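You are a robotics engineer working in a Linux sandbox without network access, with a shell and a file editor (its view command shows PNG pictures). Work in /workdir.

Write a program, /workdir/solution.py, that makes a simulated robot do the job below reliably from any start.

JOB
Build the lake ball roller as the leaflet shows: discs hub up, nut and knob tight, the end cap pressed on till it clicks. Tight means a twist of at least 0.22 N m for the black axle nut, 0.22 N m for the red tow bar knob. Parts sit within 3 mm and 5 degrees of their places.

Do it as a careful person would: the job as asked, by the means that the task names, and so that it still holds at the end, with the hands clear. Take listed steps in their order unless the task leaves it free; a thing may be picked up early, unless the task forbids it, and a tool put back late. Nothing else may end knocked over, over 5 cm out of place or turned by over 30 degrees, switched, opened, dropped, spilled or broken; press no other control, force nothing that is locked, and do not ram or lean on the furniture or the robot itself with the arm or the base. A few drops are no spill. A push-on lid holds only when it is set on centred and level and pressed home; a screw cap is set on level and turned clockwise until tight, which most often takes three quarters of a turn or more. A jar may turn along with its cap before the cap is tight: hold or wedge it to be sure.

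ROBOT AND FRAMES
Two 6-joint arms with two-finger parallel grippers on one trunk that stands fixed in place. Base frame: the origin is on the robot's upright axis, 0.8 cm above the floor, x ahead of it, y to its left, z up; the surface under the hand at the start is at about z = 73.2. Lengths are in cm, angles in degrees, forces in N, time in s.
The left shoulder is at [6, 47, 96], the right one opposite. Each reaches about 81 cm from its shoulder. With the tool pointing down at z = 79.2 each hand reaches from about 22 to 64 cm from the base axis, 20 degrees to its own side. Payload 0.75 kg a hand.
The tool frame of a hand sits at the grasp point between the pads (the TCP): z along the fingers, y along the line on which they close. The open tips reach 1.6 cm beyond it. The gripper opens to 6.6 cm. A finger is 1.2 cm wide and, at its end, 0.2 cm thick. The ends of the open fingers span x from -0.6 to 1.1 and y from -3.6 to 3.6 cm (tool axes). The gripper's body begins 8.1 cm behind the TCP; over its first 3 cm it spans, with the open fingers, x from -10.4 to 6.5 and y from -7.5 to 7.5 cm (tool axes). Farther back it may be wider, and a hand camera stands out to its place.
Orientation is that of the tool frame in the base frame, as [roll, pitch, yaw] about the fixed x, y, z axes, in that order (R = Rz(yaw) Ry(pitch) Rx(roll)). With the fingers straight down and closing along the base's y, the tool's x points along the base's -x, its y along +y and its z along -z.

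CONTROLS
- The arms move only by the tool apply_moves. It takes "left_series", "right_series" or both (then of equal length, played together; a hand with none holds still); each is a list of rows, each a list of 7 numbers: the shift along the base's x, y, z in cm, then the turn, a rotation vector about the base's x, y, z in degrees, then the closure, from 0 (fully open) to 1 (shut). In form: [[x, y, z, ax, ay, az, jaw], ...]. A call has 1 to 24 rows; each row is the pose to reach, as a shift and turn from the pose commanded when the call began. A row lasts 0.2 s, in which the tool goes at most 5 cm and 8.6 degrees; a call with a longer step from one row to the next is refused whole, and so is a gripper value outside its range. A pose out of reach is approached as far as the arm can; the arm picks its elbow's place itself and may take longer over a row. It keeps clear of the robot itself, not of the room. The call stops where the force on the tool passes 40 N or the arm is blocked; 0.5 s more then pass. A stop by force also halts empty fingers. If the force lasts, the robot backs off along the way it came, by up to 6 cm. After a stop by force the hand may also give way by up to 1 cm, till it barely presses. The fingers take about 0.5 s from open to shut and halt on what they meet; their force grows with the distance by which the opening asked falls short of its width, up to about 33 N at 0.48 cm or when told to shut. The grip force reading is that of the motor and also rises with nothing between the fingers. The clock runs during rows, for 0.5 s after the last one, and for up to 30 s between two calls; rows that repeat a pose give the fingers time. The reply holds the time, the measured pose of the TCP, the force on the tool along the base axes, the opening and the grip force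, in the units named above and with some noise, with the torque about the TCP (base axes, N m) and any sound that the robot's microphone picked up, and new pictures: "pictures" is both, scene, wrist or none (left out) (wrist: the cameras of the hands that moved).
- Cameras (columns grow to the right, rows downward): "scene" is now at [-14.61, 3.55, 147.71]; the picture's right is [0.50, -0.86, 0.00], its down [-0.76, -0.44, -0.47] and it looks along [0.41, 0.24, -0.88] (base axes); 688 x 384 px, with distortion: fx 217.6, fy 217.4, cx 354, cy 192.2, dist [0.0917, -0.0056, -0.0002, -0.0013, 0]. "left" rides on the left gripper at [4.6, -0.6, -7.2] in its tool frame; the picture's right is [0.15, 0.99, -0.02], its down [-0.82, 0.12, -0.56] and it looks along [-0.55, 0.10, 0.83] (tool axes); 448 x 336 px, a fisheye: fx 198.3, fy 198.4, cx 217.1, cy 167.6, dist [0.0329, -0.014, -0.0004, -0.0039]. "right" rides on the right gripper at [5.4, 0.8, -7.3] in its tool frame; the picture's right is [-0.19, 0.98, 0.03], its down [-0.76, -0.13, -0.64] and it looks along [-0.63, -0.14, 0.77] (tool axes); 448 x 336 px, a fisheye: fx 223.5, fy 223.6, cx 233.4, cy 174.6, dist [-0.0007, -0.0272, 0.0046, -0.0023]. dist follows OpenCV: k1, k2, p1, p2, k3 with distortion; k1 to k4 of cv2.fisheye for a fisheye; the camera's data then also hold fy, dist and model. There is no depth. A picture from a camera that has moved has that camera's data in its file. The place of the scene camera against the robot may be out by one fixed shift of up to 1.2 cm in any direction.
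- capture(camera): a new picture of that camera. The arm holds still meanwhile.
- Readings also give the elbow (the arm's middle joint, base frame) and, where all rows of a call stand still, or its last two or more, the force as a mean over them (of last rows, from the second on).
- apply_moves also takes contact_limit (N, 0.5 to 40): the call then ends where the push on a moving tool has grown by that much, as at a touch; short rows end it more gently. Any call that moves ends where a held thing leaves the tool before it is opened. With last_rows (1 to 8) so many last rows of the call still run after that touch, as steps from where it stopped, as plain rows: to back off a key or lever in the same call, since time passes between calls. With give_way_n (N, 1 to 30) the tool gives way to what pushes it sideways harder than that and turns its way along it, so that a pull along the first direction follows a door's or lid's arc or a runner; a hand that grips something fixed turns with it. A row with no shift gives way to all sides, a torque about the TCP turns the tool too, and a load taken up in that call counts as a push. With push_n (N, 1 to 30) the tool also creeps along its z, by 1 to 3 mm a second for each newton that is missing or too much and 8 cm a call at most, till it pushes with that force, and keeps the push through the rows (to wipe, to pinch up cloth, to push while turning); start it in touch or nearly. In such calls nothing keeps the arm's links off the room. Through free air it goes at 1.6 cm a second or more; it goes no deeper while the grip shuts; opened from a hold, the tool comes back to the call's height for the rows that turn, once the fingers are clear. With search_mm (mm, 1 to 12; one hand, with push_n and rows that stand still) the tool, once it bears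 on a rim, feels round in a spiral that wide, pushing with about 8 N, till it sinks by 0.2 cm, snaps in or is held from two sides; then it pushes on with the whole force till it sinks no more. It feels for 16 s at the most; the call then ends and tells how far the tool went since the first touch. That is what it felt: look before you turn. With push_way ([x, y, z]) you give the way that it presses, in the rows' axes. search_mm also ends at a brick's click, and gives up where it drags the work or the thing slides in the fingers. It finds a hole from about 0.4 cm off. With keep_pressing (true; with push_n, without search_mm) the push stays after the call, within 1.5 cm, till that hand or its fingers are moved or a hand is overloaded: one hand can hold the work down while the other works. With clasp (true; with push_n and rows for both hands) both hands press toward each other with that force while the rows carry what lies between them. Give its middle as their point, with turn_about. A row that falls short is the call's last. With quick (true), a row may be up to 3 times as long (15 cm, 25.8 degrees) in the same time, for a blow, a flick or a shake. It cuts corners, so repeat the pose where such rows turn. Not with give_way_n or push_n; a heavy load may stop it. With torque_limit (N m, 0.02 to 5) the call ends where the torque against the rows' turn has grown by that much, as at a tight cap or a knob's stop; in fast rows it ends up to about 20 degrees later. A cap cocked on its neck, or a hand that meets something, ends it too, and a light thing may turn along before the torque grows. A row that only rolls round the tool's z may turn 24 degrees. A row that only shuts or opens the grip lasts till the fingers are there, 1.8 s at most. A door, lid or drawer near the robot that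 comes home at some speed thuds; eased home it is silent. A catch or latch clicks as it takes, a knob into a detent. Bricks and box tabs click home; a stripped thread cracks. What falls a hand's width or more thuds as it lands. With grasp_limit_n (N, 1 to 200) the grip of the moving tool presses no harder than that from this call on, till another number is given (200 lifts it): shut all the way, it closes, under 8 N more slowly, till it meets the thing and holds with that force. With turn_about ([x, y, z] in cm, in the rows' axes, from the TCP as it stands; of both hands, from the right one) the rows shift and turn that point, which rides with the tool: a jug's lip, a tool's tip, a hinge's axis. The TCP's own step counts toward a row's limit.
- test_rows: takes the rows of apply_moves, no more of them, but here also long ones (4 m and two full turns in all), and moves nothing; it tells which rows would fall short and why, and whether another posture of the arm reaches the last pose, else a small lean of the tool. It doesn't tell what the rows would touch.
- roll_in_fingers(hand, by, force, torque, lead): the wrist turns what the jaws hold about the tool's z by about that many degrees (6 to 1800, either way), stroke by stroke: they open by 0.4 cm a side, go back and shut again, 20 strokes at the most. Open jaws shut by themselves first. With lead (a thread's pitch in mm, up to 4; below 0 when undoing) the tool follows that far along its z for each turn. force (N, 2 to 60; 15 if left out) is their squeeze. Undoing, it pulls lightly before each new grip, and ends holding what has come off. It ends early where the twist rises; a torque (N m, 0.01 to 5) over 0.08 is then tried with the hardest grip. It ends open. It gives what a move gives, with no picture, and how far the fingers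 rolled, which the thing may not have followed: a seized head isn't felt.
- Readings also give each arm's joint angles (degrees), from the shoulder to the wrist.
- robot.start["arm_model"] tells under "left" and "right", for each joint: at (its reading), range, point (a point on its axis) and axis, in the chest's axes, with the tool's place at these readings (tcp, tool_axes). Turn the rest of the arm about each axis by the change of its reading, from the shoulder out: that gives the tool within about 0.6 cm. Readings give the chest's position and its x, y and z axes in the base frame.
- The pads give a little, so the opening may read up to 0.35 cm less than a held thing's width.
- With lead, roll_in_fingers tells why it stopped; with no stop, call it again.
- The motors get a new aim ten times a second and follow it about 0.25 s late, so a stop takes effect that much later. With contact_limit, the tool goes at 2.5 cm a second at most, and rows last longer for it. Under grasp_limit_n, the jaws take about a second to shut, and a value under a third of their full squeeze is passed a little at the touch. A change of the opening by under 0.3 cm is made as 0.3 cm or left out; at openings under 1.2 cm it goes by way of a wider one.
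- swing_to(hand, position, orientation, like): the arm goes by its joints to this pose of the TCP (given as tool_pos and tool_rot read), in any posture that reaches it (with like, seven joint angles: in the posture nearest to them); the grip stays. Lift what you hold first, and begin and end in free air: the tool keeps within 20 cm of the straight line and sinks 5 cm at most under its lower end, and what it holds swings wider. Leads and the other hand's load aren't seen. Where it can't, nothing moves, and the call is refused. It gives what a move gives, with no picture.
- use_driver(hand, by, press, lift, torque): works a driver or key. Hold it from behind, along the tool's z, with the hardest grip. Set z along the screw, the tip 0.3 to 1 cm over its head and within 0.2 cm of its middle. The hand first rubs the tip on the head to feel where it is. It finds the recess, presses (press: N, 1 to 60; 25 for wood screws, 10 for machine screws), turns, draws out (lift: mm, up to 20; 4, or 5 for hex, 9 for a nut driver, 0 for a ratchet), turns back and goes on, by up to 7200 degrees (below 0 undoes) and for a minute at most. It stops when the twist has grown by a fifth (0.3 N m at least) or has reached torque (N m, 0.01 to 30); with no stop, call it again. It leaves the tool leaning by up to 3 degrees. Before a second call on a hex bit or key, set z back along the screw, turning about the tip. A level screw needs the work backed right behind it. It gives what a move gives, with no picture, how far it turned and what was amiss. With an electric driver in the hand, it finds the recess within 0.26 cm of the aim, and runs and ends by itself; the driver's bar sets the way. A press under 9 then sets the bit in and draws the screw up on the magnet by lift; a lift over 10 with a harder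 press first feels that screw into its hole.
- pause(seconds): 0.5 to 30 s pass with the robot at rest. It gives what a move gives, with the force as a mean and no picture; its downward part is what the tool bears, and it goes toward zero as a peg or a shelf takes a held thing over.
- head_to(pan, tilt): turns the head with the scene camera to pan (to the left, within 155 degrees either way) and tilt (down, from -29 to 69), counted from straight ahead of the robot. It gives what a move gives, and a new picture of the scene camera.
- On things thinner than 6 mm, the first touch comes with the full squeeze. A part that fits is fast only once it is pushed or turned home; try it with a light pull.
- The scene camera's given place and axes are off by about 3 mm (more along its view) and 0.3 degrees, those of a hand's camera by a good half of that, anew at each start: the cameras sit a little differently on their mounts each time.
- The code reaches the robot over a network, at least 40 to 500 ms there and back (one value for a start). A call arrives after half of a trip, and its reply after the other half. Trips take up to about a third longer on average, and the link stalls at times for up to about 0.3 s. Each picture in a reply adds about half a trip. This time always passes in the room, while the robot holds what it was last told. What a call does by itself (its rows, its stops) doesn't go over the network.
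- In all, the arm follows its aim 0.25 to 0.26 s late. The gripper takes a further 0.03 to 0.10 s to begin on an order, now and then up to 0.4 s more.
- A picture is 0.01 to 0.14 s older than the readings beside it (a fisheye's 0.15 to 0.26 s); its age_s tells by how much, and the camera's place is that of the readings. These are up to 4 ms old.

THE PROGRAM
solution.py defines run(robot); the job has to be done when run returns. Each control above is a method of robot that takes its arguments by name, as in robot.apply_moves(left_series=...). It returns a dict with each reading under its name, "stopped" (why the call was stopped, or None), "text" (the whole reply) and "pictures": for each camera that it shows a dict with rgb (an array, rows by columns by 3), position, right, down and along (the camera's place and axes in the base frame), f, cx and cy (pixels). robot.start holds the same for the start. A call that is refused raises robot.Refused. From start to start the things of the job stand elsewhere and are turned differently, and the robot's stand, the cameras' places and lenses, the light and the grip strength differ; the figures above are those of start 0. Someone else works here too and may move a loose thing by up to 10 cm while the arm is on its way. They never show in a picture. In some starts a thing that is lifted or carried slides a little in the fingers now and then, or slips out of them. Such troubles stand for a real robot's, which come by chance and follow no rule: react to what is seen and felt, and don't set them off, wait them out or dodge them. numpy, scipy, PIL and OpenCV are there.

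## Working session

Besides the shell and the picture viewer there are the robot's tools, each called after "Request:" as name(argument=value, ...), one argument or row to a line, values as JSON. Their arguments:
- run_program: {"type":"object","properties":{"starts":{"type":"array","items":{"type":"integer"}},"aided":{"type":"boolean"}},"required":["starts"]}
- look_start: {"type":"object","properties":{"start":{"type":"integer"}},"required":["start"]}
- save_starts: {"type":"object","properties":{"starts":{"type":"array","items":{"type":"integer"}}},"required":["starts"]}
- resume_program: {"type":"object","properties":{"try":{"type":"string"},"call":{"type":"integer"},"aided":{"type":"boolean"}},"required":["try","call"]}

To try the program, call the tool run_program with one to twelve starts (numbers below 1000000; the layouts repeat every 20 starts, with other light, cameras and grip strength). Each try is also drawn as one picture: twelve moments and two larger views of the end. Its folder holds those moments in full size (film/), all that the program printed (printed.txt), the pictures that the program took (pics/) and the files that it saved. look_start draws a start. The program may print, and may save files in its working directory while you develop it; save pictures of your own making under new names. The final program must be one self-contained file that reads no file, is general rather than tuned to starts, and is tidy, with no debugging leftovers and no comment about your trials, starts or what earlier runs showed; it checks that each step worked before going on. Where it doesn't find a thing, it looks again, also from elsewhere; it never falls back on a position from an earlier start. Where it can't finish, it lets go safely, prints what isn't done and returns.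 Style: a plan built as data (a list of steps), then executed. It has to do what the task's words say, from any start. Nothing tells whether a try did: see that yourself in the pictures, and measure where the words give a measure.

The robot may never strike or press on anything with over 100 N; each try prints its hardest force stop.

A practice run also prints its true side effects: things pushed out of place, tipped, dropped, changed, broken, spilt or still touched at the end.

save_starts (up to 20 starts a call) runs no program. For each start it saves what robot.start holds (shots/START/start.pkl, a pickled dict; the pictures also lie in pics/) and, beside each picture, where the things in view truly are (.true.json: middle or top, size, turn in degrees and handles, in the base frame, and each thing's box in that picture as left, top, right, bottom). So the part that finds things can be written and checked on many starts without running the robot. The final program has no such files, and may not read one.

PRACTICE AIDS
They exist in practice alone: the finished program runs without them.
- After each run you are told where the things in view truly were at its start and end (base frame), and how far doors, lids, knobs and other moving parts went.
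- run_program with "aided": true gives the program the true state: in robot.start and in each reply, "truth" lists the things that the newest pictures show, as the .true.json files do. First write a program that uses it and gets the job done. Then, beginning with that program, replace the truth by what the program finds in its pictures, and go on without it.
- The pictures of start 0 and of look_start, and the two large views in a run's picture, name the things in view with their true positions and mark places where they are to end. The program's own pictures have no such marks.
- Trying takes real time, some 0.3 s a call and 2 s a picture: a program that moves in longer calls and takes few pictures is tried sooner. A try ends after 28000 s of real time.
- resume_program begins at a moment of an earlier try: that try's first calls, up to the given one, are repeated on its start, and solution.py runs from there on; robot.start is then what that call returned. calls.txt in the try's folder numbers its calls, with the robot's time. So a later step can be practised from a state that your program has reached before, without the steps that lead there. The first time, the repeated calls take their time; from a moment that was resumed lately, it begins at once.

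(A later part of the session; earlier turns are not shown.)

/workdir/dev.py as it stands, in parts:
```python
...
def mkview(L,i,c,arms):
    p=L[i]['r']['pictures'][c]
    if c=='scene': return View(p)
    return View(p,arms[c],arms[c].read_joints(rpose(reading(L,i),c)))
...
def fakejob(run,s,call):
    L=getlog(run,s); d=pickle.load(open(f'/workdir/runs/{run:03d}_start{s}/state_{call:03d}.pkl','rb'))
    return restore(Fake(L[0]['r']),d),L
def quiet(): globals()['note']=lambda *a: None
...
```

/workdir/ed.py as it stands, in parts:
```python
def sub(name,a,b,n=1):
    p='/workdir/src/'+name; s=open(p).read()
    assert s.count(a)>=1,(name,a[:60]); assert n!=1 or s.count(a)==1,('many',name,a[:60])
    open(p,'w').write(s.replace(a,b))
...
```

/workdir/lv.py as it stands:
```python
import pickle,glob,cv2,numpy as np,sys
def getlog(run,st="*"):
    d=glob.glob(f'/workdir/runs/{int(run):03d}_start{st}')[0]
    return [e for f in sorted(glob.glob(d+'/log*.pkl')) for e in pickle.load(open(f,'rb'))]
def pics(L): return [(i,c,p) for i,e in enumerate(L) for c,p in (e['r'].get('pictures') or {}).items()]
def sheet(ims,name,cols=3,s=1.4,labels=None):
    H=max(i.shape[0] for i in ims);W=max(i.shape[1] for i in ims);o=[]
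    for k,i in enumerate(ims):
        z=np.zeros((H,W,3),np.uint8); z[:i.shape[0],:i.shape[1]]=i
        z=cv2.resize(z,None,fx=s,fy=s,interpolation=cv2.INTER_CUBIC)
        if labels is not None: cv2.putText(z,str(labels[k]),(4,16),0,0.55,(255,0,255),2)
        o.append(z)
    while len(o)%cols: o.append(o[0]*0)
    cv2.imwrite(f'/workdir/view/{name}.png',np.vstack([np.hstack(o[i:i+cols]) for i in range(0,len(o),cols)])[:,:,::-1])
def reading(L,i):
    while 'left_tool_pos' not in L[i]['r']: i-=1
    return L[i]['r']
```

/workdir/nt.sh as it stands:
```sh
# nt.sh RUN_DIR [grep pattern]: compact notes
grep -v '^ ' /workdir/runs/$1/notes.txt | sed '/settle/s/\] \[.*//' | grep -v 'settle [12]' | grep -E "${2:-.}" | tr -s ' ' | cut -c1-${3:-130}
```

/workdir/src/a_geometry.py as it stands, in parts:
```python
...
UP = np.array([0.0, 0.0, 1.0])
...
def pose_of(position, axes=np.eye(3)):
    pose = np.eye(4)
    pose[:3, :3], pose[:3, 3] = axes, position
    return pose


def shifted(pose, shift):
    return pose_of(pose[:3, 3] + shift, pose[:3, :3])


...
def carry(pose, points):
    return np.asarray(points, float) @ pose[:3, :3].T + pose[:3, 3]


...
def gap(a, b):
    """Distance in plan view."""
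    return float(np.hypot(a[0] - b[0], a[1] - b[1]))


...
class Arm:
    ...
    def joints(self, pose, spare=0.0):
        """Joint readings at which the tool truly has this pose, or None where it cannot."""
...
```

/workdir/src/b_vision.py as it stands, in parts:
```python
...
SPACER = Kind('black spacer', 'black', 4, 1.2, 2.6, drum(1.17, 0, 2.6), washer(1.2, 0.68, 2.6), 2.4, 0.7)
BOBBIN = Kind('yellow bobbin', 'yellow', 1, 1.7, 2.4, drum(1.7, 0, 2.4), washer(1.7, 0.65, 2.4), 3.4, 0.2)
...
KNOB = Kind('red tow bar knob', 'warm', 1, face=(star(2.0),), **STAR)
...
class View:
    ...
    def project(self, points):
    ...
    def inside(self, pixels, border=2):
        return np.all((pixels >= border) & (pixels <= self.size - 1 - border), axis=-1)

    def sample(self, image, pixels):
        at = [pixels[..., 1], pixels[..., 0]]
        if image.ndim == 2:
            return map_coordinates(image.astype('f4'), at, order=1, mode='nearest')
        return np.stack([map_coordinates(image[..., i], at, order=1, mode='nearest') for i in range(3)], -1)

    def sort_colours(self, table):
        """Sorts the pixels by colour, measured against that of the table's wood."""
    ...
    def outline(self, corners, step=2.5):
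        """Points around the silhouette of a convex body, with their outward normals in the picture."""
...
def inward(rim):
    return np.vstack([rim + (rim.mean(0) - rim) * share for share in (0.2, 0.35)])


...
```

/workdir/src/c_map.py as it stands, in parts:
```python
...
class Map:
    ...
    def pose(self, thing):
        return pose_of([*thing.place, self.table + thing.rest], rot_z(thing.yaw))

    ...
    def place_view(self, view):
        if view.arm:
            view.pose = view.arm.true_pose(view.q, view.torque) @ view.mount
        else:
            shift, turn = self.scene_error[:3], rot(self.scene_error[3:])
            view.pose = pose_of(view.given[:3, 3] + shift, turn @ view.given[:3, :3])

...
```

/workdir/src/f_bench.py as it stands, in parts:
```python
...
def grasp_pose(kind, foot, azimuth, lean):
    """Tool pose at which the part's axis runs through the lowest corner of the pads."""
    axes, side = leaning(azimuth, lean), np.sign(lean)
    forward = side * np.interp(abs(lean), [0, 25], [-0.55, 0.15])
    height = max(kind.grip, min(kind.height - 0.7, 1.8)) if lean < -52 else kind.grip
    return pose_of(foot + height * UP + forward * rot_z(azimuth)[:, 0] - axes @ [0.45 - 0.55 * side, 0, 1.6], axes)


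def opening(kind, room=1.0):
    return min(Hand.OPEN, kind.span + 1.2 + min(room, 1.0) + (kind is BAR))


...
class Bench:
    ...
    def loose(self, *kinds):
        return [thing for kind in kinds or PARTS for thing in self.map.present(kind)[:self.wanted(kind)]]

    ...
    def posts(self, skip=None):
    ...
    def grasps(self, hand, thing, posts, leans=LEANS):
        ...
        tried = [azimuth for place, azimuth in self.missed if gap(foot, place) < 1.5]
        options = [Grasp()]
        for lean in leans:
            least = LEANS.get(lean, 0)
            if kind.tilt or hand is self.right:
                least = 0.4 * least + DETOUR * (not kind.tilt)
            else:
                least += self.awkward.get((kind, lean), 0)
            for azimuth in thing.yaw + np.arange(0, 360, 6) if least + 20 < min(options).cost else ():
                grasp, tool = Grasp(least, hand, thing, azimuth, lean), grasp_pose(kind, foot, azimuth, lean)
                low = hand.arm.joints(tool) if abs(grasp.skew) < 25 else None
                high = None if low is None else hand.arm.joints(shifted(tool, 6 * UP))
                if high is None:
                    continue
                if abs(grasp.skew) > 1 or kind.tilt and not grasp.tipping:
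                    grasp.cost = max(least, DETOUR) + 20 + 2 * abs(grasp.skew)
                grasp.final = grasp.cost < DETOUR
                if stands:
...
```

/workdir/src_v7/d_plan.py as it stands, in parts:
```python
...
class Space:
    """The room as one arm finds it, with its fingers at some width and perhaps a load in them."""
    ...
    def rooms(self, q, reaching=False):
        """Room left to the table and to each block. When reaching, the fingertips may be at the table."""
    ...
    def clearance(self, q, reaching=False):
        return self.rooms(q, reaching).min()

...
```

```bash
cd /workdir && cat > tmp_a.py <<'E'
from dev import *
import dev
quiet()
job,L=fakejob(39,139,40)
print(L[0]['r']['arm_model']['left']['range'])
t=min(job.loose(SPACER),key=lambda t:gap(t.place,[66,11]))
kind=t.kind; foot=job.map.pose(t)[:3,3]; arm=job.left.arm
space=Space(arm,job.posts(t),job.map.table,opening(kind,0.3))
res=[]
for lean in [58,52,48,43.5,40,35,28,20,10,0,-15,-30,-40,-50,-54,-58,-62,-66]:
  for az in range(0,360,3):
    tool=grasp_pose(kind,foot,az,lean)
    lo=arm.joints(tool,-12); hi=None if lo is None else arm.joints(shifted(tool,6*UP),-12)
    if hi is None: continue
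    room=min(space.clearance(q,True) for q in (lo,(lo+hi)/2,hi))
    if room>-1.0: res.append((lean,az,room,lo,hi, space.rooms(lo,True).argmin()))
for r in res: print(r[0],r[1],round(r[2],2),r[3],r[4],r[5])
E
OMP_NUM_THREADS=1 python3 tmp_a.py
```

```text
[[-175.0, 175.0], [-104.0, 70.0], [0.0, 0.0], [2.0, 178.0], [-175.0, 175.0], [-105.0, 126.0], [-175.0, 175.0]]
48 9 -0.83 [  41.14   75.25   33.83  -52.18   47.61 -101.8 ] [  41.13   67.34   38.11  -49.76   50.   -105.46] 0
48 12 -0.83 [  41.64   78.64   26.82  -50.66   52.51 -102.55] [  41.63   70.12   32.46  -49.06   54.45 -105.23] 0
48 288 -0.83 [ 21.34  77.96  28.27  47.02  50.87 105.36] [ 21.34  69.59  33.56  45.22  52.94 108.27] 0
48 291 -0.83 [ 21.85  74.8   34.81  48.47  46.14 104.81] [ 21.85  66.94  38.95  45.87  48.58 108.64] 0
48 294 -0.83 [ 22.4   72.46  39.69  49.6   41.97 105.  ] [ 22.4   64.83  43.25  46.29  44.6  109.54] 0
48 297 -0.83 [ 22.99  70.59  43.62  50.52  38.1  105.65] [ 22.99  63.08  46.84  46.47  40.85 110.87] 0
48 330 -0.86 [  31.52   62.82   60.23   -5.84    8.97 -174.39] [  31.52   55.41   62.58   -4.39   14.03 -175.87] 8
43.5 9 -0.58 [  40.29   77.37   27.08  -43.42   51.63 -110.62] [  40.28   69.48   31.41  -41.66   54.32 -113.53] 10
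43.5 291 -0.71 [ 22.67  76.86  28.15  39.47  50.2  113.86] [ 22.67  69.07  32.28  37.57  53.   116.89] 9
43.5 327 -0.95 [ 30.72  63.82  55.42   5.14  17.42 172.28] [ 30.72  56.72  57.34   3.58  22.56 173.94] 9
43.5 330 -0.72 [  31.5    63.77   55.53   -3.75   17.22 -176.49] [  31.5    56.67   57.44   -3.32   22.39 -176.95] 10
40 330 -0.75 [  31.49   65.01   51.02   -3.12   23.97 -177.12] [  31.49   58.17   52.61   -2.91   29.21 -177.36] 10
35 330 -0.78 [  31.47   67.85   42.73   -2.66   34.4  -177.59] [  31.47   61.37   43.89   -2.57   39.72 -177.71] 9
-40 147 -0.93 [31.07 66.61 46.04  1.95 27.69 -4.27] [31.06 60.01 47.33  1.38 32.99 -3.62] 9
-40 150 -0.74 [31.73 66.6  46.06 -3.15 27.61  3.06] [31.72 60.   47.35 -2.96 32.92  2.83] 10
-50 108 0.22 [ 21.7   77.25  29.    49.2   50.24 -75.78] [ 21.7   69.13  33.79  47.14  52.39 -72.5 ] 9
-50 111 -0.22 [ 22.22  74.28  35.15  50.66  45.65 -76.35] [ 22.22  66.59  38.96  47.8   48.1  -72.2 ] 9
-50 114 -0.62 [ 22.77  72.06  39.79  51.83  41.54 -76.25] [ 22.77  64.55  43.1   48.25  44.14 -71.37] 9
-50 117 -0.97 [ 23.37  70.26  43.56  52.81  37.71 -75.7 ] [ 23.37  62.86  46.55  48.46  40.4  -70.13] 9
-50 150 -0.75 [31.78 62.95 59.13 -7.29  8.23  7.2 ] [31.77 55.62 61.35 -5.18 13.32  5.06] 10
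-50 189 -0.63 [ 41.08  76.51  30.49 -53.    48.44  77.51] [ 41.07  68.52  35.   -50.71  50.68  73.99] 10
-50 192 -0.53 [ 41.56  80.85  21.58 -51.03  53.96  75.78] [ 41.56  71.75  28.44 -49.83  55.44  73.72] 10
-54 105 1.39 [ 20.47  77.73  28.05  54.69  53.09 -81.53] [ 20.47  69.51  33.06  52.75  54.92 -78.24] 9
-54 108 0.94 [ 20.97  74.3   35.16  56.83  48.31 -83.22] [ 20.97  66.59  38.98  54.01  50.42 -78.91] 9
-54 111 0.53 [ 21.51  71.79  40.39  58.73  44.07 -84.15] [ 21.51  64.3   43.65  55.12  46.28 -79.04] 9
-54 114 0.16 [ 22.1   69.78  44.61  60.56  40.12 -84.69] [ 22.1   62.39  47.54  56.12  42.35 -78.8 ] 9
-54 117 -0.16 [ 22.73  68.1   48.15  62.35  36.36 -84.99] [ 22.73  60.77  50.86  57.    38.58 -78.27] 9
-54 120 -0.78 [ 23.41  66.68  51.17  64.11  32.72 -85.1 ] [ 23.41  59.37  53.71  57.73  34.92 -77.44] 9
-54 150 -0.73 [ 31.8   61.    63.41 -28.63   2.07  28.54] [31.79 53.62 65.5  -8.58  7.2   8.45] 10
-54 189 -0.6 [ 41.81  73.64  36.49 -60.88  46.51  85.17] [ 41.8   66.    40.15 -57.79  48.66  80.62] 10
-54 192 -0.39 [ 42.31  76.79  29.96 -58.8   51.13  83.72] [ 42.31  68.74  34.58 -56.58  53.06  80.12] 10
-58 105 1.74 [ 19.75  77.01  31.91  61.91  51.84 -88.5 ] [ 19.75  68.61  37.21  59.79  53.27 -85.03] 10
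-58 108 1.41 [ 20.27  73.92  38.37  64.56  47.43 -90.68] [ 20.27  65.94  42.68  61.57  48.99 -86.21] 10
-58 111 1.13 [ 20.84  71.55  43.37  67.17  43.4  -92.35] [ 20.84  63.77  47.14  63.35  44.97 -87.03] 10
-58 114 0.79 [ 21.47  69.61  47.49  69.84  39.61 -93.79] [ 21.47  61.93  50.93  65.14  41.12 -87.63] 10
-58 117 0.43 [ 22.13  67.97  50.99  72.65  35.97 -95.16] [ 22.13  60.34  54.19  66.96  37.38 -88.09] 9
-58 120 -0.15 [ 22.85  66.58  53.99  75.64  32.46 -96.54] [ 22.85  58.97  57.02  68.83  33.73 -88.44] 9
-58 123 -0.92 [ 23.61  65.38  56.58  78.87  29.04 -98.03] [ 23.61  57.78  59.49  70.75  30.14 -88.71] 9
-58 189 -0.47 [ 42.49  73.27  39.71 -68.94  45.62  92.99] [ 42.48  65.35  43.85 -65.66  47.2   88.24] 10
-58 192 -0.55 [ 43.02  76.13  33.7  -66.28  49.92  90.96] [ 43.01  67.88  38.68 -63.87  51.4   87.17] 10
-58 195 -0.46 [ 43.5   80.35  24.96 -63.29  54.94  87.8 ] [ 43.49  71.15  31.99 -61.98  56.    85.5 ] 10
-62 105 1.37 [ 19.09  77.06  34.34  68.8   51.63 -94.91] [ 19.09  68.38  40.18  66.71  52.63 -91.53] 0
-62 108 1.37 [ 19.64  74.11  40.56  71.99  47.53 -97.69] [ 19.64  65.83  45.44  69.06  48.57 -93.32] 0
-62 111 1.11 [  20.23   71.8    45.48   75.25   43.74 -100.09] [ 20.23  63.71  49.82  71.5   44.71 -94.87] 10
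-62 114 0.81 [  20.88   69.89   49.59   78.69   40.17 -102.37] [ 20.88  61.91  53.57  74.09  41.   -96.33] 10
-62 117 0.45 [  21.58   68.27   53.09   82.39   36.76 -104.7 ] [ 21.58  60.35  56.82  76.86  37.39 -97.79] 10
-62 120 -0.05 [  22.33   66.89   56.11   86.42   33.49 -107.18] [ 22.33  58.99  59.66  79.87  33.88 -99.32] 9
-62 123 -0.87 [  23.13   65.7    58.73   90.88   30.34 -109.94] [  23.13   57.81   62.14   83.17   30.44 -101.02] 9
-62 150 -0.92 [  31.83   61.26   68.66 -177.41   12.13  177.32] [  31.83   53.29   71.68 -174.33    7.21  174.2 ] 8
-66 105 -0.85 [  18.5    77.66   35.75   75.25   52.22 -100.69] [ 18.5   68.64  42.28  73.38  52.82 -97.63] 0
-66 108 -0.85 [  19.06   74.76   41.92   78.92   48.42 -104.06] [  19.06   66.15   47.45   76.24   48.99 -100.02] 0
-66 111 -0.85 [  19.67   72.47   46.86   82.71   44.91 -107.1 ] [  19.67   64.07   51.81   79.28   45.35 -102.25] 0
-66 114 -0.85 [  20.35   70.57   50.99   86.75   41.62 -110.07] [  20.35   62.28   55.56   82.56   41.85 -104.48] 0
-66 117 -0.85 [  21.08   68.96   54.53   91.11   38.5  -113.14] [  21.08   60.74   58.83   86.13   38.48 -106.8 ] 0
-66 120 -0.85 [  21.86   67.57   57.6    95.85   35.54 -116.41] [  21.86   59.38   61.69   90.07   35.21 -109.32] 0
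-66 123 -0.85 [  22.69   66.38   60.25  101.07   32.75 -119.98] [  22.69   58.21   64.2    94.43   32.05 -112.14] 0
```

```bash
cd /workdir && python3 - <<'E'
from ed import *
sub('f_bench.py',"""            for azimuth in thing.yaw + np.arange(0, 360, 6) if least + 20 < min(options).cost else ():
""","""            step = 2 if lean < -45 else 6
            for azimuth in thing.yaw + np.arange(0, 360, step) if least + 20 < min(options).cost else ():
""")
E
cat src/b_vision.py
```

```text
# ---------------------------------------------------------------------------------------------
# Vision: outlines of known shapes are fitted to the pictures
# ---------------------------------------------------------------------------------------------

@dataclass(frozen=True, eq=False)
class Kind:
    """A kind of thing as it stands or lies, with the middle of its foot at the origin."""
    name: str
    colour: str
    count: int
    radius: float
    height: float
    body: np.ndarray            # corners of the convex piece that shows in its colour
    face: tuple = ()            # contours that show from close above
    span: float = 0.0           # width at which the fingers take it
    grip: float = 0.0           # height of the fingertips on it
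    period: float = 0.0         # turn that brings it onto itself, where it is not round
    rest: float = 0.0           # height of the stand that it starts on
    pivot: float = 1.2          # height at which it is held to be tipped
    tilt: float = 0.0           # how far it has fallen over, toward its x
    rises_to: 'Kind' = None     # how it is after it has been tipped back once
    ends_alike: bool = True

    @property
    def middle(self):
        return (self.body.min(0) + self.body.max(0)) / 2


def drum(radius, *heights):
    return np.vstack([ring(radius, z) for z in heights])


def washer(outer, inner, z):
    return ring(outer, z, 48), ring(inner, z, 32)


def star(z):
    """Six rounded lobes, one of them along y."""
    lobes = 1.42 + 0.33 * np.sin(np.arange(72) * np.pi / 12) ** 2
    return ring(1, z, 72) * np.c_[lobes, lobes, np.ones(72)]


ROD_SPAN, CLAMP_SPAN, BAR_SIZE = 9.3, 23.3, (15.2, 4)
DISC = dict(radius=5.5, height=1.7, body=drum(5.5, 0.05, 0.4), face=washer(1.6, 0.65, 1.7), span=3.2, grip=0.6)
STAR = dict(radius=1.75, height=2.1, body=np.vstack([star(0.9), star(1.9)]), span=3.25, grip=0.7, period=60,
            pivot=1.4, ends_alike=False)
BAR_EDGES = block(*BAR_SIZE, 0.8)[[[0, 1], [1, 3], [3, 2], [2, 0]]]
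BAR_FACE = (*(ring(0.45, 0.8, 24) + [x, 0, 0] for x in (-ROD_SPAN / 2, ROD_SPAN / 2)),
            np.vstack([np.linspace(a, b, 12)[1:-1] for a, b in BAR_EDGES]))

ORANGE = Kind('orange disc', 'warm', 2, **DISC)
GREEN = Kind('green disc', 'green', 3, **DISC)
BUSH = Kind('white bush', 'white', 2, 1.4, 1.2, drum(1.4, 1.2), washer(1.4, 0.63, 1.2), 2.8, 0.2)
SPACER = Kind('black spacer', 'black', 4, 1.2, 2.6, drum(1.17, 0, 2.6), washer(1.2, 0.68, 2.6), 2.4, 0.7)
BOBBIN = Kind('yellow bobbin', 'yellow', 1, 1.7, 2.4, drum(1.7, 0, 2.4), washer(1.7, 0.65, 2.4), 3.4, 0.2)
SLEEVE = Kind('grey sleeve', 'grey', 2, 1.0, 9.55, drum(0.97, 0.1, 9.45), washer(1.0, 0.68, 9.55), 2.0, 6.0,
              rest=1.0, pivot=4.78)
BAR = Kind('side bar', 'white', 1, 7.9, 0.8, block(*BAR_SIZE, 0.8), BAR_FACE, 4.0, 0.05, period=180, rest=1.5)
NUT = Kind('black axle nut', 'black', 1, face=(star(2.0), ring(0.35, 2.1, 20)), **STAR)
KNOB = Kind('red tow bar knob', 'warm', 1, face=(star(2.0),), **STAR)
CAP = Kind('blue end cap', 'blue', 1, 0.8, 1.5, drum(0.8, 0, 1.3), (ring(0.8, 1.2), ring(0.5, 1.5, 24)), 1.6, 0.3,
           pivot=1.0, ends_alike=False)
CLAMP = Kind('clamp', 'blue', 2, 2.2, 1.6, block(3.7, 2.7, 0, 1.43), period=180)
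PARTS = (ORANGE, GREEN, BUSH, SPACER, BOBBIN, SLEEVE, BAR, NUT, KNOB, CAP)
KINDS = (*PARTS, CLAMP)


def fallen(kind, tilts, hidden=(), mark=0.0):
    """The ways in which a part may lie after a fall. Then its hidden corners show, and upside down a round mark."""
    ways, lobed = {0: kind}, bool(kind.period)
    for tilt in tilts:
        body = (np.vstack([kind.body, *hidden]) - kind.pivot * UP) @ (rot_y(tilt) @ rot_z(90)).T
        pivot = -body[:, 2].min() - 0.2 * lobed * (tilt == 90)
        ways[tilt] = replace(kind, body=body + pivot * UP, face=(ring(mark, kind.height),),
                             radius=np.hypot(*body[:, :2].T).max(), height=body[:, 2].max() + pivot,
                             span=kind.span + 0.3 * lobed, grip=max(pivot - 0.55, 0.2),
                             period=kind.period if tilt == 180 else 180, rest=0, pivot=pivot, tilt=tilt,
                             rises_to=ways[max(tilt - 90, 0)], ends_alike=kind.ends_alike or tilt == 180)
    return list(ways.values())[1:]


FALLEN = (*fallen(SPACER, [90]), *fallen(BOBBIN, [90]), *fallen(SLEEVE, [90]), *fallen(BUSH, [90], [ring(1.4, 0)]),
          *fallen(NUT, [37, 90, 180], [ring(0.85, 0)], 0.6), *fallen(KNOB, [37, 90, 180], [ring(0.85, 0)], 0.6),
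          *fallen(CAP, [90, 180], [ring(0.5, 1.5)], 0.12))


@dataclass
class Sighting:
    """A thing as one picture shows it."""
    kind: Kind
    pose: np.ndarray
    scale: float                # apparent size over the known one
    support: float              # share of the outline that lies on an edge
    pixel: np.ndarray
    rim: np.ndarray = None      # its outline in the picture
    quality: float = 0.0


class View:
    """One picture: its lens, its place and its colours."""

    def __init__(self, picture, arm=None, q=None):
        self.rgb = np.asarray(picture['rgb'])
        self.size = np.array(self.rgb.shape[1::-1])
        self.focal = np.array([picture['f'], picture['fy']])
        self.centre = np.array([picture['cx'], picture['cy']])
        self.dist, self.fisheye = np.array(picture['dist'], float), picture['model'] == 'fisheye'
        axes = np.array([picture['right'], picture['down'], picture['along']], float).T
        self.given = self.pose = pose_of(picture['position'], Rotation.from_matrix(axes).as_matrix())
        self.arm, self.q = arm, q
        self.sightings, self.colours = [], {}
        self.image = self.wood = self.wood_rgb = None
        if arm:
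            self.mount = np.linalg.inv(arm.read_pose(q)) @ self.given
            self.torque, self.sensitivity = arm.levers(q)[1], arm.sensitivity(q)
            self.pose = arm.true_pose(q) @ self.mount

    @property
    def eye(self):
        return self.pose[:3, 3]

    @property
    def looks_down(self):
        return self.pose[2, 2] < -0.5

    @property
    def tool(self):
        return self.pose @ np.linalg.inv(self.mount)

    def without_pixels(self):
        light = copy(self)
        light.rgb = light.image = light.wood = light.colours = None
        return light

    def project(self, points):
        c, k = (np.asarray(points, float) - self.eye) @ self.pose[:3, :3], self.dist
        if self.fisheye:
            r = np.hypot(c[..., :1], c[..., 1:2]) + 1e-12
            t = np.minimum(np.arctan2(r, c[..., 2:]), 1.5)
            flat = c[..., :2] / r * t * np.polyval([*k[3::-1], 1], t * t)
        else:
            n = c[..., :2] / np.maximum(c[..., 2:], 1e-3)
            r2 = np.minimum((n * n).sum(-1, keepdims=True), 5)
            flat = n * (1 + r2 * (k[0] + r2 * (k[1] + r2 * k[4])) + 2 * n @ k[3:1:-1, None]) + r2 * k[3:1:-1]
        return flat * self.focal + self.centre

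    def rays(self, pixels):
        pixels = np.asarray(pixels, float)
        flat = (pixels.reshape(-1, 2) - self.centre) / self.focal
        if self.fisheye:
            r = np.linalg.norm(flat, axis=1, keepdims=True)
            t = np.minimum(r, 1.5)
            for _ in range(8):
                t = np.minimum(r / np.polyval([*self.dist[3::-1], 1], t * t), 1.5)
            ways = np.c_[unit(flat) * np.sin(t), np.cos(t)]
        else:
            flat = cv2.undistortPointsIter(flat[:, None], np.eye(3), self.dist, None, None, (3, 40, 1e-8))
            ways = unit(np.c_[flat[:, 0], np.ones(len(flat))])
        return (ways @ self.pose[:3, :3].T).reshape(*pixels.shape[:-1], 3)

    def on_level(self, pixels, z):
        ways = self.rays(pixels)
        return self.eye + ways * ((z - self.eye[2]) / np.minimum(ways[..., 2:], -1e-3))

    def inside(self, pixels, border=2):
        return np.all((pixels >= border) & (pixels <= self.size - 1 - border), axis=-1)

    def sample(self, image, pixels):
        at = [pixels[..., 1], pixels[..., 0]]
        if image.ndim == 2:
            return map_coordinates(image.astype('f4'), at, order=1, mode='nearest')
        return np.stack([map_coordinates(image[..., i], at, order=1, mode='nearest') for i in range(3)], -1)

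    def sort_colours(self, table):
        """Sorts the pixels by colour, measured against that of the table's wood."""
        self.image = cv2.GaussianBlur(self.rgb.astype('f4'), (0, 0), 0.6)
        logs = np.log(cv2.GaussianBlur(self.rgb.astype('f4'), (0, 0), 0.8) + 12)
        tone = np.dstack([logs[..., 0] - logs[..., 1], logs[..., 2] - logs[..., 1], logs @ np.float32([.3, .6, .1])])
        spots = self.project(np.stack(np.meshgrid(np.arange(24, 70.), np.arange(-35, 70.), [table]), -1).reshape(-1, 3))
        tones = self.sample(tone, spots[self.inside(spots)])
        tones = tones[(tones[:, 0] - tones[:, 1] > 0.15) & (abs(tones[:, 0] - 0.2) < 0.3) & (tones[:, 2] > 4.2)]
        wood = np.median(tones, 0) if len(tones) > 20 else np.array([0.2, -0.3, 5.0])
        red, blue, _ = np.moveaxis(tone, 2, 0)
        redder, bluer, lighter = np.moveaxis(tone - wood, 2, 0)
        paler = (bluer - redder) / (wood[0] - wood[1])
        self.wood = (abs(redder) < 0.14) & (abs(bluer) < 0.25) & (lighter > -0.9) & (paler < 0.45)
        share = self.wood.astype('f4')
        lighter = lighter - cv2.blur(share * lighter.astype('f4'), (61, 61)) / (cv2.blur(share, (61, 61)) + 0.05)
        self.wood &= lighter > -0.5
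        self.wood_rgb = np.median(self.image[self.wood], 0) if self.wood.any() else np.full(3, 128.0)
        neutral, cool = ((blue - red < level) & (red > -0.28) for level in (0.3, 0.45))
        self.colours = {
            'green': [(red < -0.3) & (blue < 0.0) & (lighter > -1.2)],
            'blue': [(blue - red > level) & (blue > -0.15) & (lighter > -1.1) & (lighter < 0)
                     for level in (0.15, 0.35)],
            'warm': [(redder > level) & (lighter > -1.1) for level in (0.14, 0.3)],
            'yellow': [(bluer < level) & (redder < 0.12) & (red > -0.2) & (lighter > -0.6)
                       for level in (-0.12, -0.3, -0.6)],
            'black': [(lighter < level) & (red > -0.3) & (redder < 0.25) for level in (-0.35, -0.55, -0.85)],
            'white': [(paler > 0.5) & neutral & (lighter > level) for level in (-0.15, 0.12)],
            'grey': [(paler > level) & cool & (lighter < 0.2) & (lighter > -1.0) for level in (0.35, 0.6)],
        }

    def outline(self, corners, step=2.5):
        """Points around the silhouette of a convex body, with their outward normals in the picture."""
        ways = corners - self.eye
        along = unit(ways.mean(0))
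        across = unit(np.cross(along, self.pose[:3, 1]))
        flat = ways @ np.c_[across, np.cross(along, across)] / np.maximum(ways @ along, 0.1)[:, None]
        hull = corners[cv2.convexHull(flat.astype('f4') * 1000, returnPoints=False)[:, 0]]
        hull = np.vstack([hull, hull[:1]])
        run = np.r_[0, np.cumsum(np.linalg.norm(np.diff(self.project(hull), axis=0), axis=1))]
        count = int(np.clip(run[-1] / step, 20, 90))
        marks = (np.arange(count) + 0.5) * run[-1] / count
        points, before, after = (np.stack([np.interp((marks + d) % run[-1], run, hull[:, i]) for i in range(3)], 1)
                                 for d in (0, -0.7, 0.7))
        normals = unit(self.project(after) - self.project(before))[:, ::-1] * [1, -1]
        outward = ((self.project(points) - self.project(corners.mean(0))) * normals).sum()
        return points, normals * np.sign(outward)

    def edges(self, pixels, normals, reach, colour=None):
        """Nearest strong edge along each normal: its offset and strength. Given a colour, only steps out of it."""
        steps = np.arange(-reach - 1, reach + 1.01, 0.25)
        lines = pixels[:, None] + steps[:, None] * normals[:, None]
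        values = self.sample(self.image, lines)
        jumps = np.linalg.norm(values[:, 6:] - values[:, :-6], axis=2)
        if colour is not None:
            unlike = np.linalg.norm(values - colour, axis=2)
            jumps = np.where(unlike[:, 6:] > unlike[:, :-6], jumps, 0)
        steps, rows = steps[3:-3], np.arange(len(pixels))
        peaks = np.pad((jumps[:, 1:-1] >= jumps[:, 2:]) & (jumps[:, 1:-1] > jumps[:, :-2]), ((0, 0), (1, 1)))
        best = np.clip((jumps * peaks * np.exp(-0.5 * (steps / reach) ** 2)).argmax(1), 1, len(steps) - 2)
        low, top, high = (jumps[rows, best + i] for i in (-1, 0, 1))
        offsets = steps[best] + 0.25 * np.clip((low - high) / (2 * (low - 2 * top + high) - 1e-9), -1, 1)
        return offsets, top * peaks[rows, best] * self.inside(pixels)

    def fit(self, kind, pose, colour, reaches):
        """Shifts, turns and scales a thing until its outline lies on the picture's edges."""
        pose, scale = pose.copy(), 1.0
        for reach in reaches:
            middle = carry(pose, kind.middle)
            points, normals = self.outline(middle + scale * (carry(pose, kind.body) - middle))
            pixels = self.project(points)
            offsets, strength = self.edges(pixels, normals, reach, colour)
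            arms = points - middle
            moves = [np.eye(3)[0], np.eye(3)[1], arms, np.cross(UP, arms) * bool(kind.period)]
            slopes = np.stack([((self.project(points + 1e-3 * m) - pixels) * normals).sum(1) * 1e3 for m in moves], 1)
            change = robust_fit(slopes, offsets, strength > 7, np.array([0.1, 0.1, 5, 3]))
            pose = pose_of(pose[:3, 3] + [*change[:2], 0], rot_z(change[3] / DEG) @ pose[:3, :3])
            scale *= 1 + change[2]
        tolerance = 0.6 + 0.02 * np.ptp(pixels, axis=0).min()
        sharp = strength > max(7, 0.12 * np.linalg.norm(self.wood_rgb - colour))
        support = np.mean(sharp & (abs(slopes @ change - offsets) < tolerance))
        return Sighting(kind, pose, scale, support, self.project(carry(pose, kind.middle)))

    def seek_face(self, face, starts, reach):
        """Of the poses within reach of these, that at which a face's contours lie best on edges."""
        slopes = [cv2.Sobel(np.sqrt(self.image), cv2.CV_32F, *order) for order in ((1, 0), (0, 1))]
        tensor = np.dstack([(slopes[i] * slopes[j]).sum(2) for i, j in ((0, 0), (0, 1), (1, 1))])
        best = -1, starts[0]
        for start in starts:
            points, pixels, normals = self.trace(face, start)
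            middle = points.mean(0)
            per_cm = self.project(middle + start[:3, :2].T / 2) - self.project(middle - start[:3, :2].T / 2)
            count = int(reach * np.linalg.norm(per_cm, axis=1).max() / 1.3)
            shifts = np.mgrid[-count:count + 1, -count:count + 1].reshape(2, -1).T * reach / max(count, 1)
            shifts = shifts[np.hypot(*shifts.T) <= reach]
            at = np.clip(np.rint(pixels + (shifts @ per_cm)[:, None]).astype(int), 0, self.size - 1)
            local = tensor[at[..., 1], at[..., 0]]
            across = np.einsum('spk,pk->sp', local, np.c_[normals[:, 0] ** 2, 2 * normals.prod(1), normals[:, 1] ** 2])
            aligned = 2 * across / (local[..., 0] + local[..., 2] + 0.3) - 1
            score = (np.tanh(np.sqrt(abs(across)) / 5) * aligned).mean(1)
            if score.max() > best[0]:
                best = score.max(), shifted(start, start[:3, :2] @ shifts[score.argmax()])
        return best[1]

    def trace(self, face, pose):
        """Points of closed contours, their pixels and their normals in the picture."""
        points = carry(pose, np.vstack(face))
        along = np.vstack([np.roll(contour, -1, 0) - np.roll(contour, 1, 0) for contour in face]) @ pose[:3, :3].T
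        pixels = self.project(points)
        return points, pixels, unit(self.project(points + 0.01 * along) - pixels)[:, ::-1] * [1, -1]

    def fit_face(self, face, pose, rise=0.0, turn=0.0, pitch=0.0):
        """Pose and support of contours fitted to the edges; they may rise, turn and pitch by about so much."""
        moved = np.zeros(5)
        stiffness = np.r_[0.1, 0.1, 2 / (np.array([rise, pitch * DEG, turn * DEG]) ** 2 + 1e-9)]
        for reach in (3, 2, 1.5, 1.5):
            points, pixels, normals = self.trace(face, pose)
            offsets, strength = self.edges(pixels, normals, reach)
            moves = [*pose[:3, :3].T, *np.cross(pose[:3, 1:3].T[:, None], points - pose[:3, 3])]
            slopes = np.stack([((self.project(points + 1e-3 * m) - pixels) * normals).sum(1) * 1e3 for m in moves], 1)
            change = robust_fit(slopes, offsets + slopes @ moved, strength > 4, stiffness) - moved
            moved += change
            pose = pose @ pose_of(change[:3], rot([0, *change[3:] / DEG]))
        return pose, np.mean((strength > 4) & (abs(slopes @ change - offsets) < 0.9))

    def seek_tip(self, guess, reach):
        """Middle of a rod's end near this point: an even disc that stands out. None if there is none."""
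        shifts = np.mgrid[-reach:reach:0.02, -reach:reach:0.02, :1].reshape(3, -1).T
        middles = guess + shifts[np.linalg.norm(shifts, axis=1) <= reach]
        disc, around = (np.sqrt(self.sample(self.image, self.project(middles[:, None] + points)))
                        for points in (np.vstack([ring(0.1, 0, 8), ring(0.23, 0, 24)]), ring(0.37, 0)))
        shade = disc.mean(1, keepdims=True)
        uneven, contrast = (np.linalg.norm(values - shade, axis=2) for values in (disc, around))
        score = np.tanh(contrast / (0.6 + 4 * uneven.mean(1, keepdims=True))).mean(1)
        note('tip', middles[score.argmax()] - guess, score.max())
        return middles[score.argmax()] if score.max() > 0.5 else None

    def inspect(self, kind, pose, reach):
        """Exact pose of a part that stands near this one, from its top face; None if it is not there."""
        if kind.tilt:
            sighting = self.confirm(kind, pose, 4.0, on_wood=False)
            return sighting and sighting.pose
        turns = {60: range(-20, 31, 10), 180: range(-24, 25, 3)}.get(kind.period, (0,))
        pose = self.seek_face(kind.face, [pose @ pose_of(0, rot_z(turn)) for turn in turns], reach)
        pose, support = self.fit_face(kind.face, pose, 0.1, 10 * bool(kind.period))
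        note('inspect', kind.name, pose[:3, 3], support)
        return pose if support > 0.58 else None

    def shows(self, kind, pose):
        """Whether a part's upper rim shows near this pose, with the part's colour inside it."""
        rim = kind.body[kind.body[:, 2] == kind.body[:, 2].max()]
        pose, support = self.fit_face([rim], self.seek_face([rim], [pose], 0.5), 0.05)
        within, around = (carry(pose, rim * [size, size, 1]) for size in (0.8, 2.2))
        near = self.project(within[(within - pose[:3, 3]) @ ((self.eye - pose[:3, 3]) * (1 - UP)) > 0])
        bright = self.image.max(2)
        dark = bright < 0.72 * np.median(self.sample(bright, self.project(around)))
        masks = [dark] if kind.colour == 'black' else self.colours[kind.colour]
        share = max(self.sample(mask, near).mean() for mask in masks)
        note('shows', kind.name, support, float(share))
        return share > 0.5 and (support > 0.65 or kind.radius < 5)

    def confirm(self, kind, pose, reach, on_wood=True):
        """Fits a thing from a first guess; None unless shape, size and colour agree and it stands on wood."""
        rim = self.project(self.outline(carry(pose, kind.body))[0])
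        if self.inside(rim).mean() < 0.6:
            return None
        within = inward(rim)
        owned = self.sample(self.colours[kind.colour][0], within) > 0.5
        if owned.mean() < 0.3:
            return None
        colour = np.median(self.sample(self.image, within[owned]), 0)
        turns = (0, 20, 40) if kind.period == 60 else (0,)
        if 0 < kind.tilt < 180 and kind.radius < 3:
            turns = range(0, 180 if kind.ends_alike else 360, 30)
        starts = [turned(pose, turn * UP, carry(pose, kind.middle)) for turn in turns]
        fits = [self.fit(kind, start, colour, (reach, reach, 2, 1.5)) for start in starts]
        sighting = max(fits, key=lambda s: s.support)
        points, normals = self.outline(carry(sighting.pose, kind.body))
        rim = self.project(points)
        span, missized = np.sqrt(cv2.contourArea(rim.astype('f4'))), abs(np.log(max(sighting.scale, 0.1)))
        if sighting.support < 0.6 or missized > 0.07 + 1.2 / span:
            return None
        around = rim + normals * (2.5 + 0.04 * span)
        shares = np.array([[self.sample(mask, at).mean() for at in (inward(rim), around)]
                           for mask in self.colours[kind.colour]])
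        wood = self.sample(self.wood, around).mean() if on_wood else 1.0
        sighting.rim = rim.astype('f4')
        sighting.quality = sighting.support + np.mean(shares @ [0.5, -1]) + 0.5 * wood - 2 * missized - 1
        if kind.tilt == 180:
            mark = np.median(self.sample(self.image, self.project(carry(sighting.pose, kind.face[0]))), 0)
            sighting.quality += 0.4 if abs(np.log((mark + 12) / (colour + 12))).max() > 0.45 else -0.4
        sighting.quality -= 0.05 * bool(kind.tilt)
        stands_out = np.any((shares[:, 0] > 0.6) & (shares[:, 1] < 0.3))
        return sighting if stands_out and wood > 0.4 and sighting.quality > 0 else None

    def recognise(self, kind, pose):
        """Finds a known thing again. A fallen one looks upright from some sides, so lying as before counts for it."""
        sighting = self.confirm(kind, pose, 2.5)
        if sighting and not kind.ends_alike and kind.tilt and sighting.pose[:, 0] @ pose[:, 0] > 0.96:
            sighting.quality += 0.1
        return sighting

    def blobs(self, colour, least=6):
        for mask in self.colours[colour]:
            _, labels, stats, _ = cv2.connectedComponentsWithStats(mask.astype('u1'), connectivity=4)
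            for label, (left, top, width, height, area) in enumerate(stats):
                if label and area >= least:
                    yield np.argwhere(labels[top:top + height, left:left + width] == label)[:, ::-1] + [left, top]

    def guess(self, blob, body, level):
        """Pose of an upright body whose foot is at this level and which fills the blob, and its size in pixels."""
        middle = body.mean(0)
        foot = self.on_level(blob.mean(0), level + middle[2]) - middle
        if not (15 < foot[0] < 85 and -55 < foot[1] < 95) or gap(foot, self.eye) > 1.7 * (self.eye[2] - level):
            return None
        yaw = 90
        if np.ptp(body[:, 0]) > 2 * np.ptp(body[:, 1]):
            spots = self.on_level(blob[::1 + len(blob) // 300], level + middle[2])
            yaw = heading(np.linalg.eigh(np.cov(spots[:, :2].T))[1][:, 1])
        pose = pose_of(foot, rot_z(yaw))
        shape = cv2.moments(self.project(self.outline(carry(pose, body))[0]).astype('f4'))
        if not 0.3 * shape['m00'] < len(blob) < 2 * shape['m00']:
            return None
        centre = np.array([shape['m10'], shape['m01']]) / shape['m00']
        return shifted(pose, foot + middle - self.on_level(centre, level + middle[2])), np.sqrt(shape['m00'])

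    def find(self, kinds, table, expected=()):
        """Things of these kinds that are on the table; expected ones are (kind, pose)."""
        found = list(filter(None, (self.recognise(kind, pose) for kind, pose in expected)))
        clues = [(kind, kind.colour, kind.body) for kind in kinds]
        clues += [(SLEEVE, 'black', SLEEVE.face[1])] * (SLEEVE in kinds)
        blobs = {colour: list(self.blobs(colour)) for colour in {clue[1] for clue in clues}}
        for kind, colour, body in clues:
            for pose, span in filter(None, (self.guess(blob, body, table + kind.rest) for blob in blobs[colour])):
                sure = [s for s in found if s.kind is kind and s.quality > 0.5]
                if all(gap(s.pose[:, 3], pose[:, 3]) >= 0.5 * kind.radius for s in sure):
                    found += filter(None, [self.confirm(kind, pose, max(2.0, 0.12 * span))])
        kept = []
        for sighting in sorted(found, key=lambda s: -s.quality - 0.1 * np.log(cv2.contourArea(s.rim))):
            if not any(overlap(sighting, other) for other in kept):
                kept.append(sighting)
        return kept


def overlap(a, b):
    shared = cv2.intersectConvexConvex(cv2.convexHull(a.rim), cv2.convexHull(b.rim))[0]
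    return shared > 0.45 * min(cv2.contourArea(a.rim), cv2.contourArea(b.rim))


def inward(rim):
    return np.vstack([rim + (rim.mean(0) - rim) * share for share in (0.2, 0.35)])


def robust_fit(slopes, values, usable, stiffness, spread=0.5):
    """Least squares that gives little weight to outliers."""
    weights = usable * 1.0
    for share in (3, 2, 1, 1):
        weighted = slopes.T * weights
        result = np.linalg.solve(weighted @ slopes + np.diag(stiffness), weighted @ values)
        weights = usable / (1 + ((slopes @ result - values) / (spread * share)) ** 2)
    return result
```

```bash
cd /workdir && sh nt.sh 039_start143 'pick|put|=====|TROUBLE' | tail -22; cat > tmp_a.py <<'E'
from dev import *
import dev
quiet()
import glob
st=sorted(glob.glob('runs/039_start143/state_*'))
for f in (st[1],st[-1]):
    job,L=fakejob(39,143,int(f[-7:-4]))
    print(f,job.map.table)
    for t in job.map.things:
        if gap(t.place,[46.7,-8.7])<4 or t.kind is BOBBIN: print('  ',t.kind.name,t.kind.tilt,t.place,round(t.credit,1),t.there,t.misses)
E
OMP_NUM_THREADS=1 python3 tmp_a.py
```

```text
196 ===== thread green disc (axle)
196 pick left green disc [56.62 0.32] [ 44.91 335.38 35. 3.49 0. 0. 0. ]
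216 ===== thread black spacer (axle)
218 pick right black spacer [ 29.58 -23.15] [161.36 138. 35. 1.9 0. 0. 0. ]
224 put [ 27. -14.5 74.37] [ 26.95 -14.36 74.44] [186.47 138.84 3.22]
228 pick left black spacer [ 26.95 -14.36] [ 46.1 258.16 35. 1.83 0. 0. 0. ]
248 ===== thread orange disc (axle)
248 pick left orange disc [42.3 49.71] [ 18.66 168. 35. 3.02 0. 0. 0. ]
270 ===== thread white bush (axle)
272 pick right white bush [ 33.31 -26.16] [150.91 114. 35. 4.29 0. 0. 0. ]
278 put [ 27. -14.5 74.37] [ 27.13 -14.46 74.41] [190.08 126.84 3.96]
282 pick left white bush [ 27.13 -14.46] [ 49.77 258.77 35. 1.7 0. 0. 0. ]
303 ===== thread grey sleeve (tow bar)
304 pick left grey sleeve [39.29 -4.05] [ 26.37 264. 35. 2.06 0. 0. 0. ]
329 ===== thread yellow bobbin (tow bar)
349 TROUBLE no yellow bobbin is found
370 TROUBLE no yellow bobbin is found
394 pick right yellow bobbin [44.4 -9.07] [284.58 7.03 -15. 1.09 -6. 90. 0. ]
416 TROUBLE no yellow bobbin is found
437 TROUBLE no yellow bobbin is found
458 TROUBLE no yellow bobbin is found
479 TROUBLE no yellow bobbin is found
runs/039_start143/state_022.pkl 74.18988257761728
   red tow bar knob 0.0 [46.85 -8.81] 1.2 True 0
runs/039_start143/state_329.pkl 74.38334898054114
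   red tow bar knob 0.0 [46.69 -8.69] 1.2 True 0
```

```bash
cd /workdir && cat > tmp_a.py <<'E'
from dev import *
import dev
quiet()
job,L=fakejob(39,143,22)
arms={'left':job.left.arm,'right':job.right.arm}
ims=[];lab=[]
knob=job.loose(KNOB)[0]
for i,c,p in pics(L):
    if i==0 or i>22: continue
    v=mkview(L,i,c,arms); job.map.place_view(v); v.sort_colours(job.map.table)
    pose=pose_of([46.8,-8.75,job.map.table]); u=v.project(carry(pose,BOBBIN.middle))
    if not v.inside(u,12): continue
    logs=np.log(cv2.GaussianBlur(v.rgb.astype('f4'),(0,0),0.8)+12)
    tone=np.dstack([logs[..., 0] - logs[..., 1], logs[..., 2] - logs[..., 1], logs @ np.float32([.3, .6, .1])])
    w=np.median(tone[v.wood],0)
    rim=v.project(v.outline(carry(pose,BOBBIN.body))[0]); t=v.sample(tone,inward(rim))
    rk=v.project(v.outline(carry(job.map.pose(knob),KNOB.body))[0]); tk=v.sample(tone,inward(rk))
    print(i,c,'wood',w,'bob',np.percentile(t-w,[25,50,75],axis=0).T.ravel(),'knob',np.median(tk-w,0), [round(float(v.sample(m,inward(rim)).mean()),2) for m in v.colours['yellow']+v.colours['warm']])
    x,y=u.astype(int); im=np.pad(v.rgb,((40,40),(40,40),(0,0)))[y:y+80,x:x+80]; ims.append(im); lab.append(i)
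sheet(ims,'a',5,3,lab)
E
OMP_NUM_THREADS=1 python3 tmp_a.py
```

```text
5 scene wood [ 0.13 -0.51  4.86] bob [-0.04  0.07  0.08 -0.38 -0.23  0.24 -0.28 -0.09  0.12] knob [ 0.66 -0.18 -0.58] [0.58, 0.43, 0.0, 0.0, 0.0]
6 right wood [ 0.05 -0.52  4.91] bob [ 0.12  0.14  0.15 -1.08 -1.01 -0.84  0.03  0.1   0.15] knob [ 0.68  0.12 -0.61] [0.25, 0.25, 0.18, 0.44, 0.0]
7 right wood [ 0.05 -0.5   4.97] bob [-0.08  0.07  0.13 -0.74 -0.27  0.31 -1.37 -1.   -0.13] knob [-0.31  0.49 -1.82] [0.16, 0.14, 0.03, 0.04, 0.0]
9 right wood [ 0.05 -0.52  4.84] bob [-0.2   0.03  0.1  -0.54 -0.06  0.44 -1.83 -1.19  0.02] knob [ 0.76  0.06 -0.56] [0.25, 0.24, 0.09, 0.0, 0.0]
10 right wood [ 0.05 -0.52  4.93] bob [ 0.12  0.13  0.14 -0.97 -0.89 -0.79  0.09  0.15  0.18] knob [ 0.75  0.08 -0.56] [0.29, 0.29, 0.19, 0.39, 0.0]
14 left wood [ 0.05 -0.6   5.11] bob [ 0.15  0.17  0.19 -1.39 -1.27 -1.11 -0.35 -0.23  0.07] knob [ 0.85  0.04 -0.64] [0.03, 0.03, 0.02, 0.9, 0.0]
15 left wood [ 0.05 -0.6   5.05] bob [ 0.14  0.16  0.18 -1.28 -1.15 -0.89 -0.19  0.01  0.13] knob [ 0.91  0.06 -0.59] [0.13, 0.13, 0.09, 0.75, 0.0]
16 left wood [ 0.04 -0.58  5.02] bob [ 0.16  0.18  0.19 -1.39 -1.2  -0.98 -0.3  -0.23 -0.  ] knob [ 0.01 -0.1  -0.06] [0.03, 0.03, 0.0, 0.91, 0.01]
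17 left wood [ 0.04 -0.59  4.97] bob [ 0.15  0.16  0.18 -1.06 -0.9  -0.76 -0.26 -0.16 -0.06] knob [ 0.72 -0.14 -0.62] [0.05, 0.04, 0.0, 0.81, 0.0]
20 left wood [ 0.04 -0.59  5.02] bob [-0.2  -0.18 -0.15  0.3   0.33  0.4  -2.19 -2.16 -2.13] knob [-0.29  0.41 -2.  ] [0.0, 0.0, 0.0, 0.0, 0.0]
21 left wood [ 0.05 -0.62  5.03] bob [ 0.16  0.17  0.19 -1.29 -1.08 -0.84 -0.26 -0.21  0.01] knob [-0.    0.39 -2.07] [0.0, 0.0, 0.0, 0.93, 0.0]
22 left wood [ 0.05 -0.62  5.05] bob [ 0.15  0.16  0.17 -1.46 -1.28 -0.98 -0.23 -0.17  0.02] knob [ 0.87  0.01 -0.65] [0.09, 0.09, 0.02, 0.81, 0.0]
```

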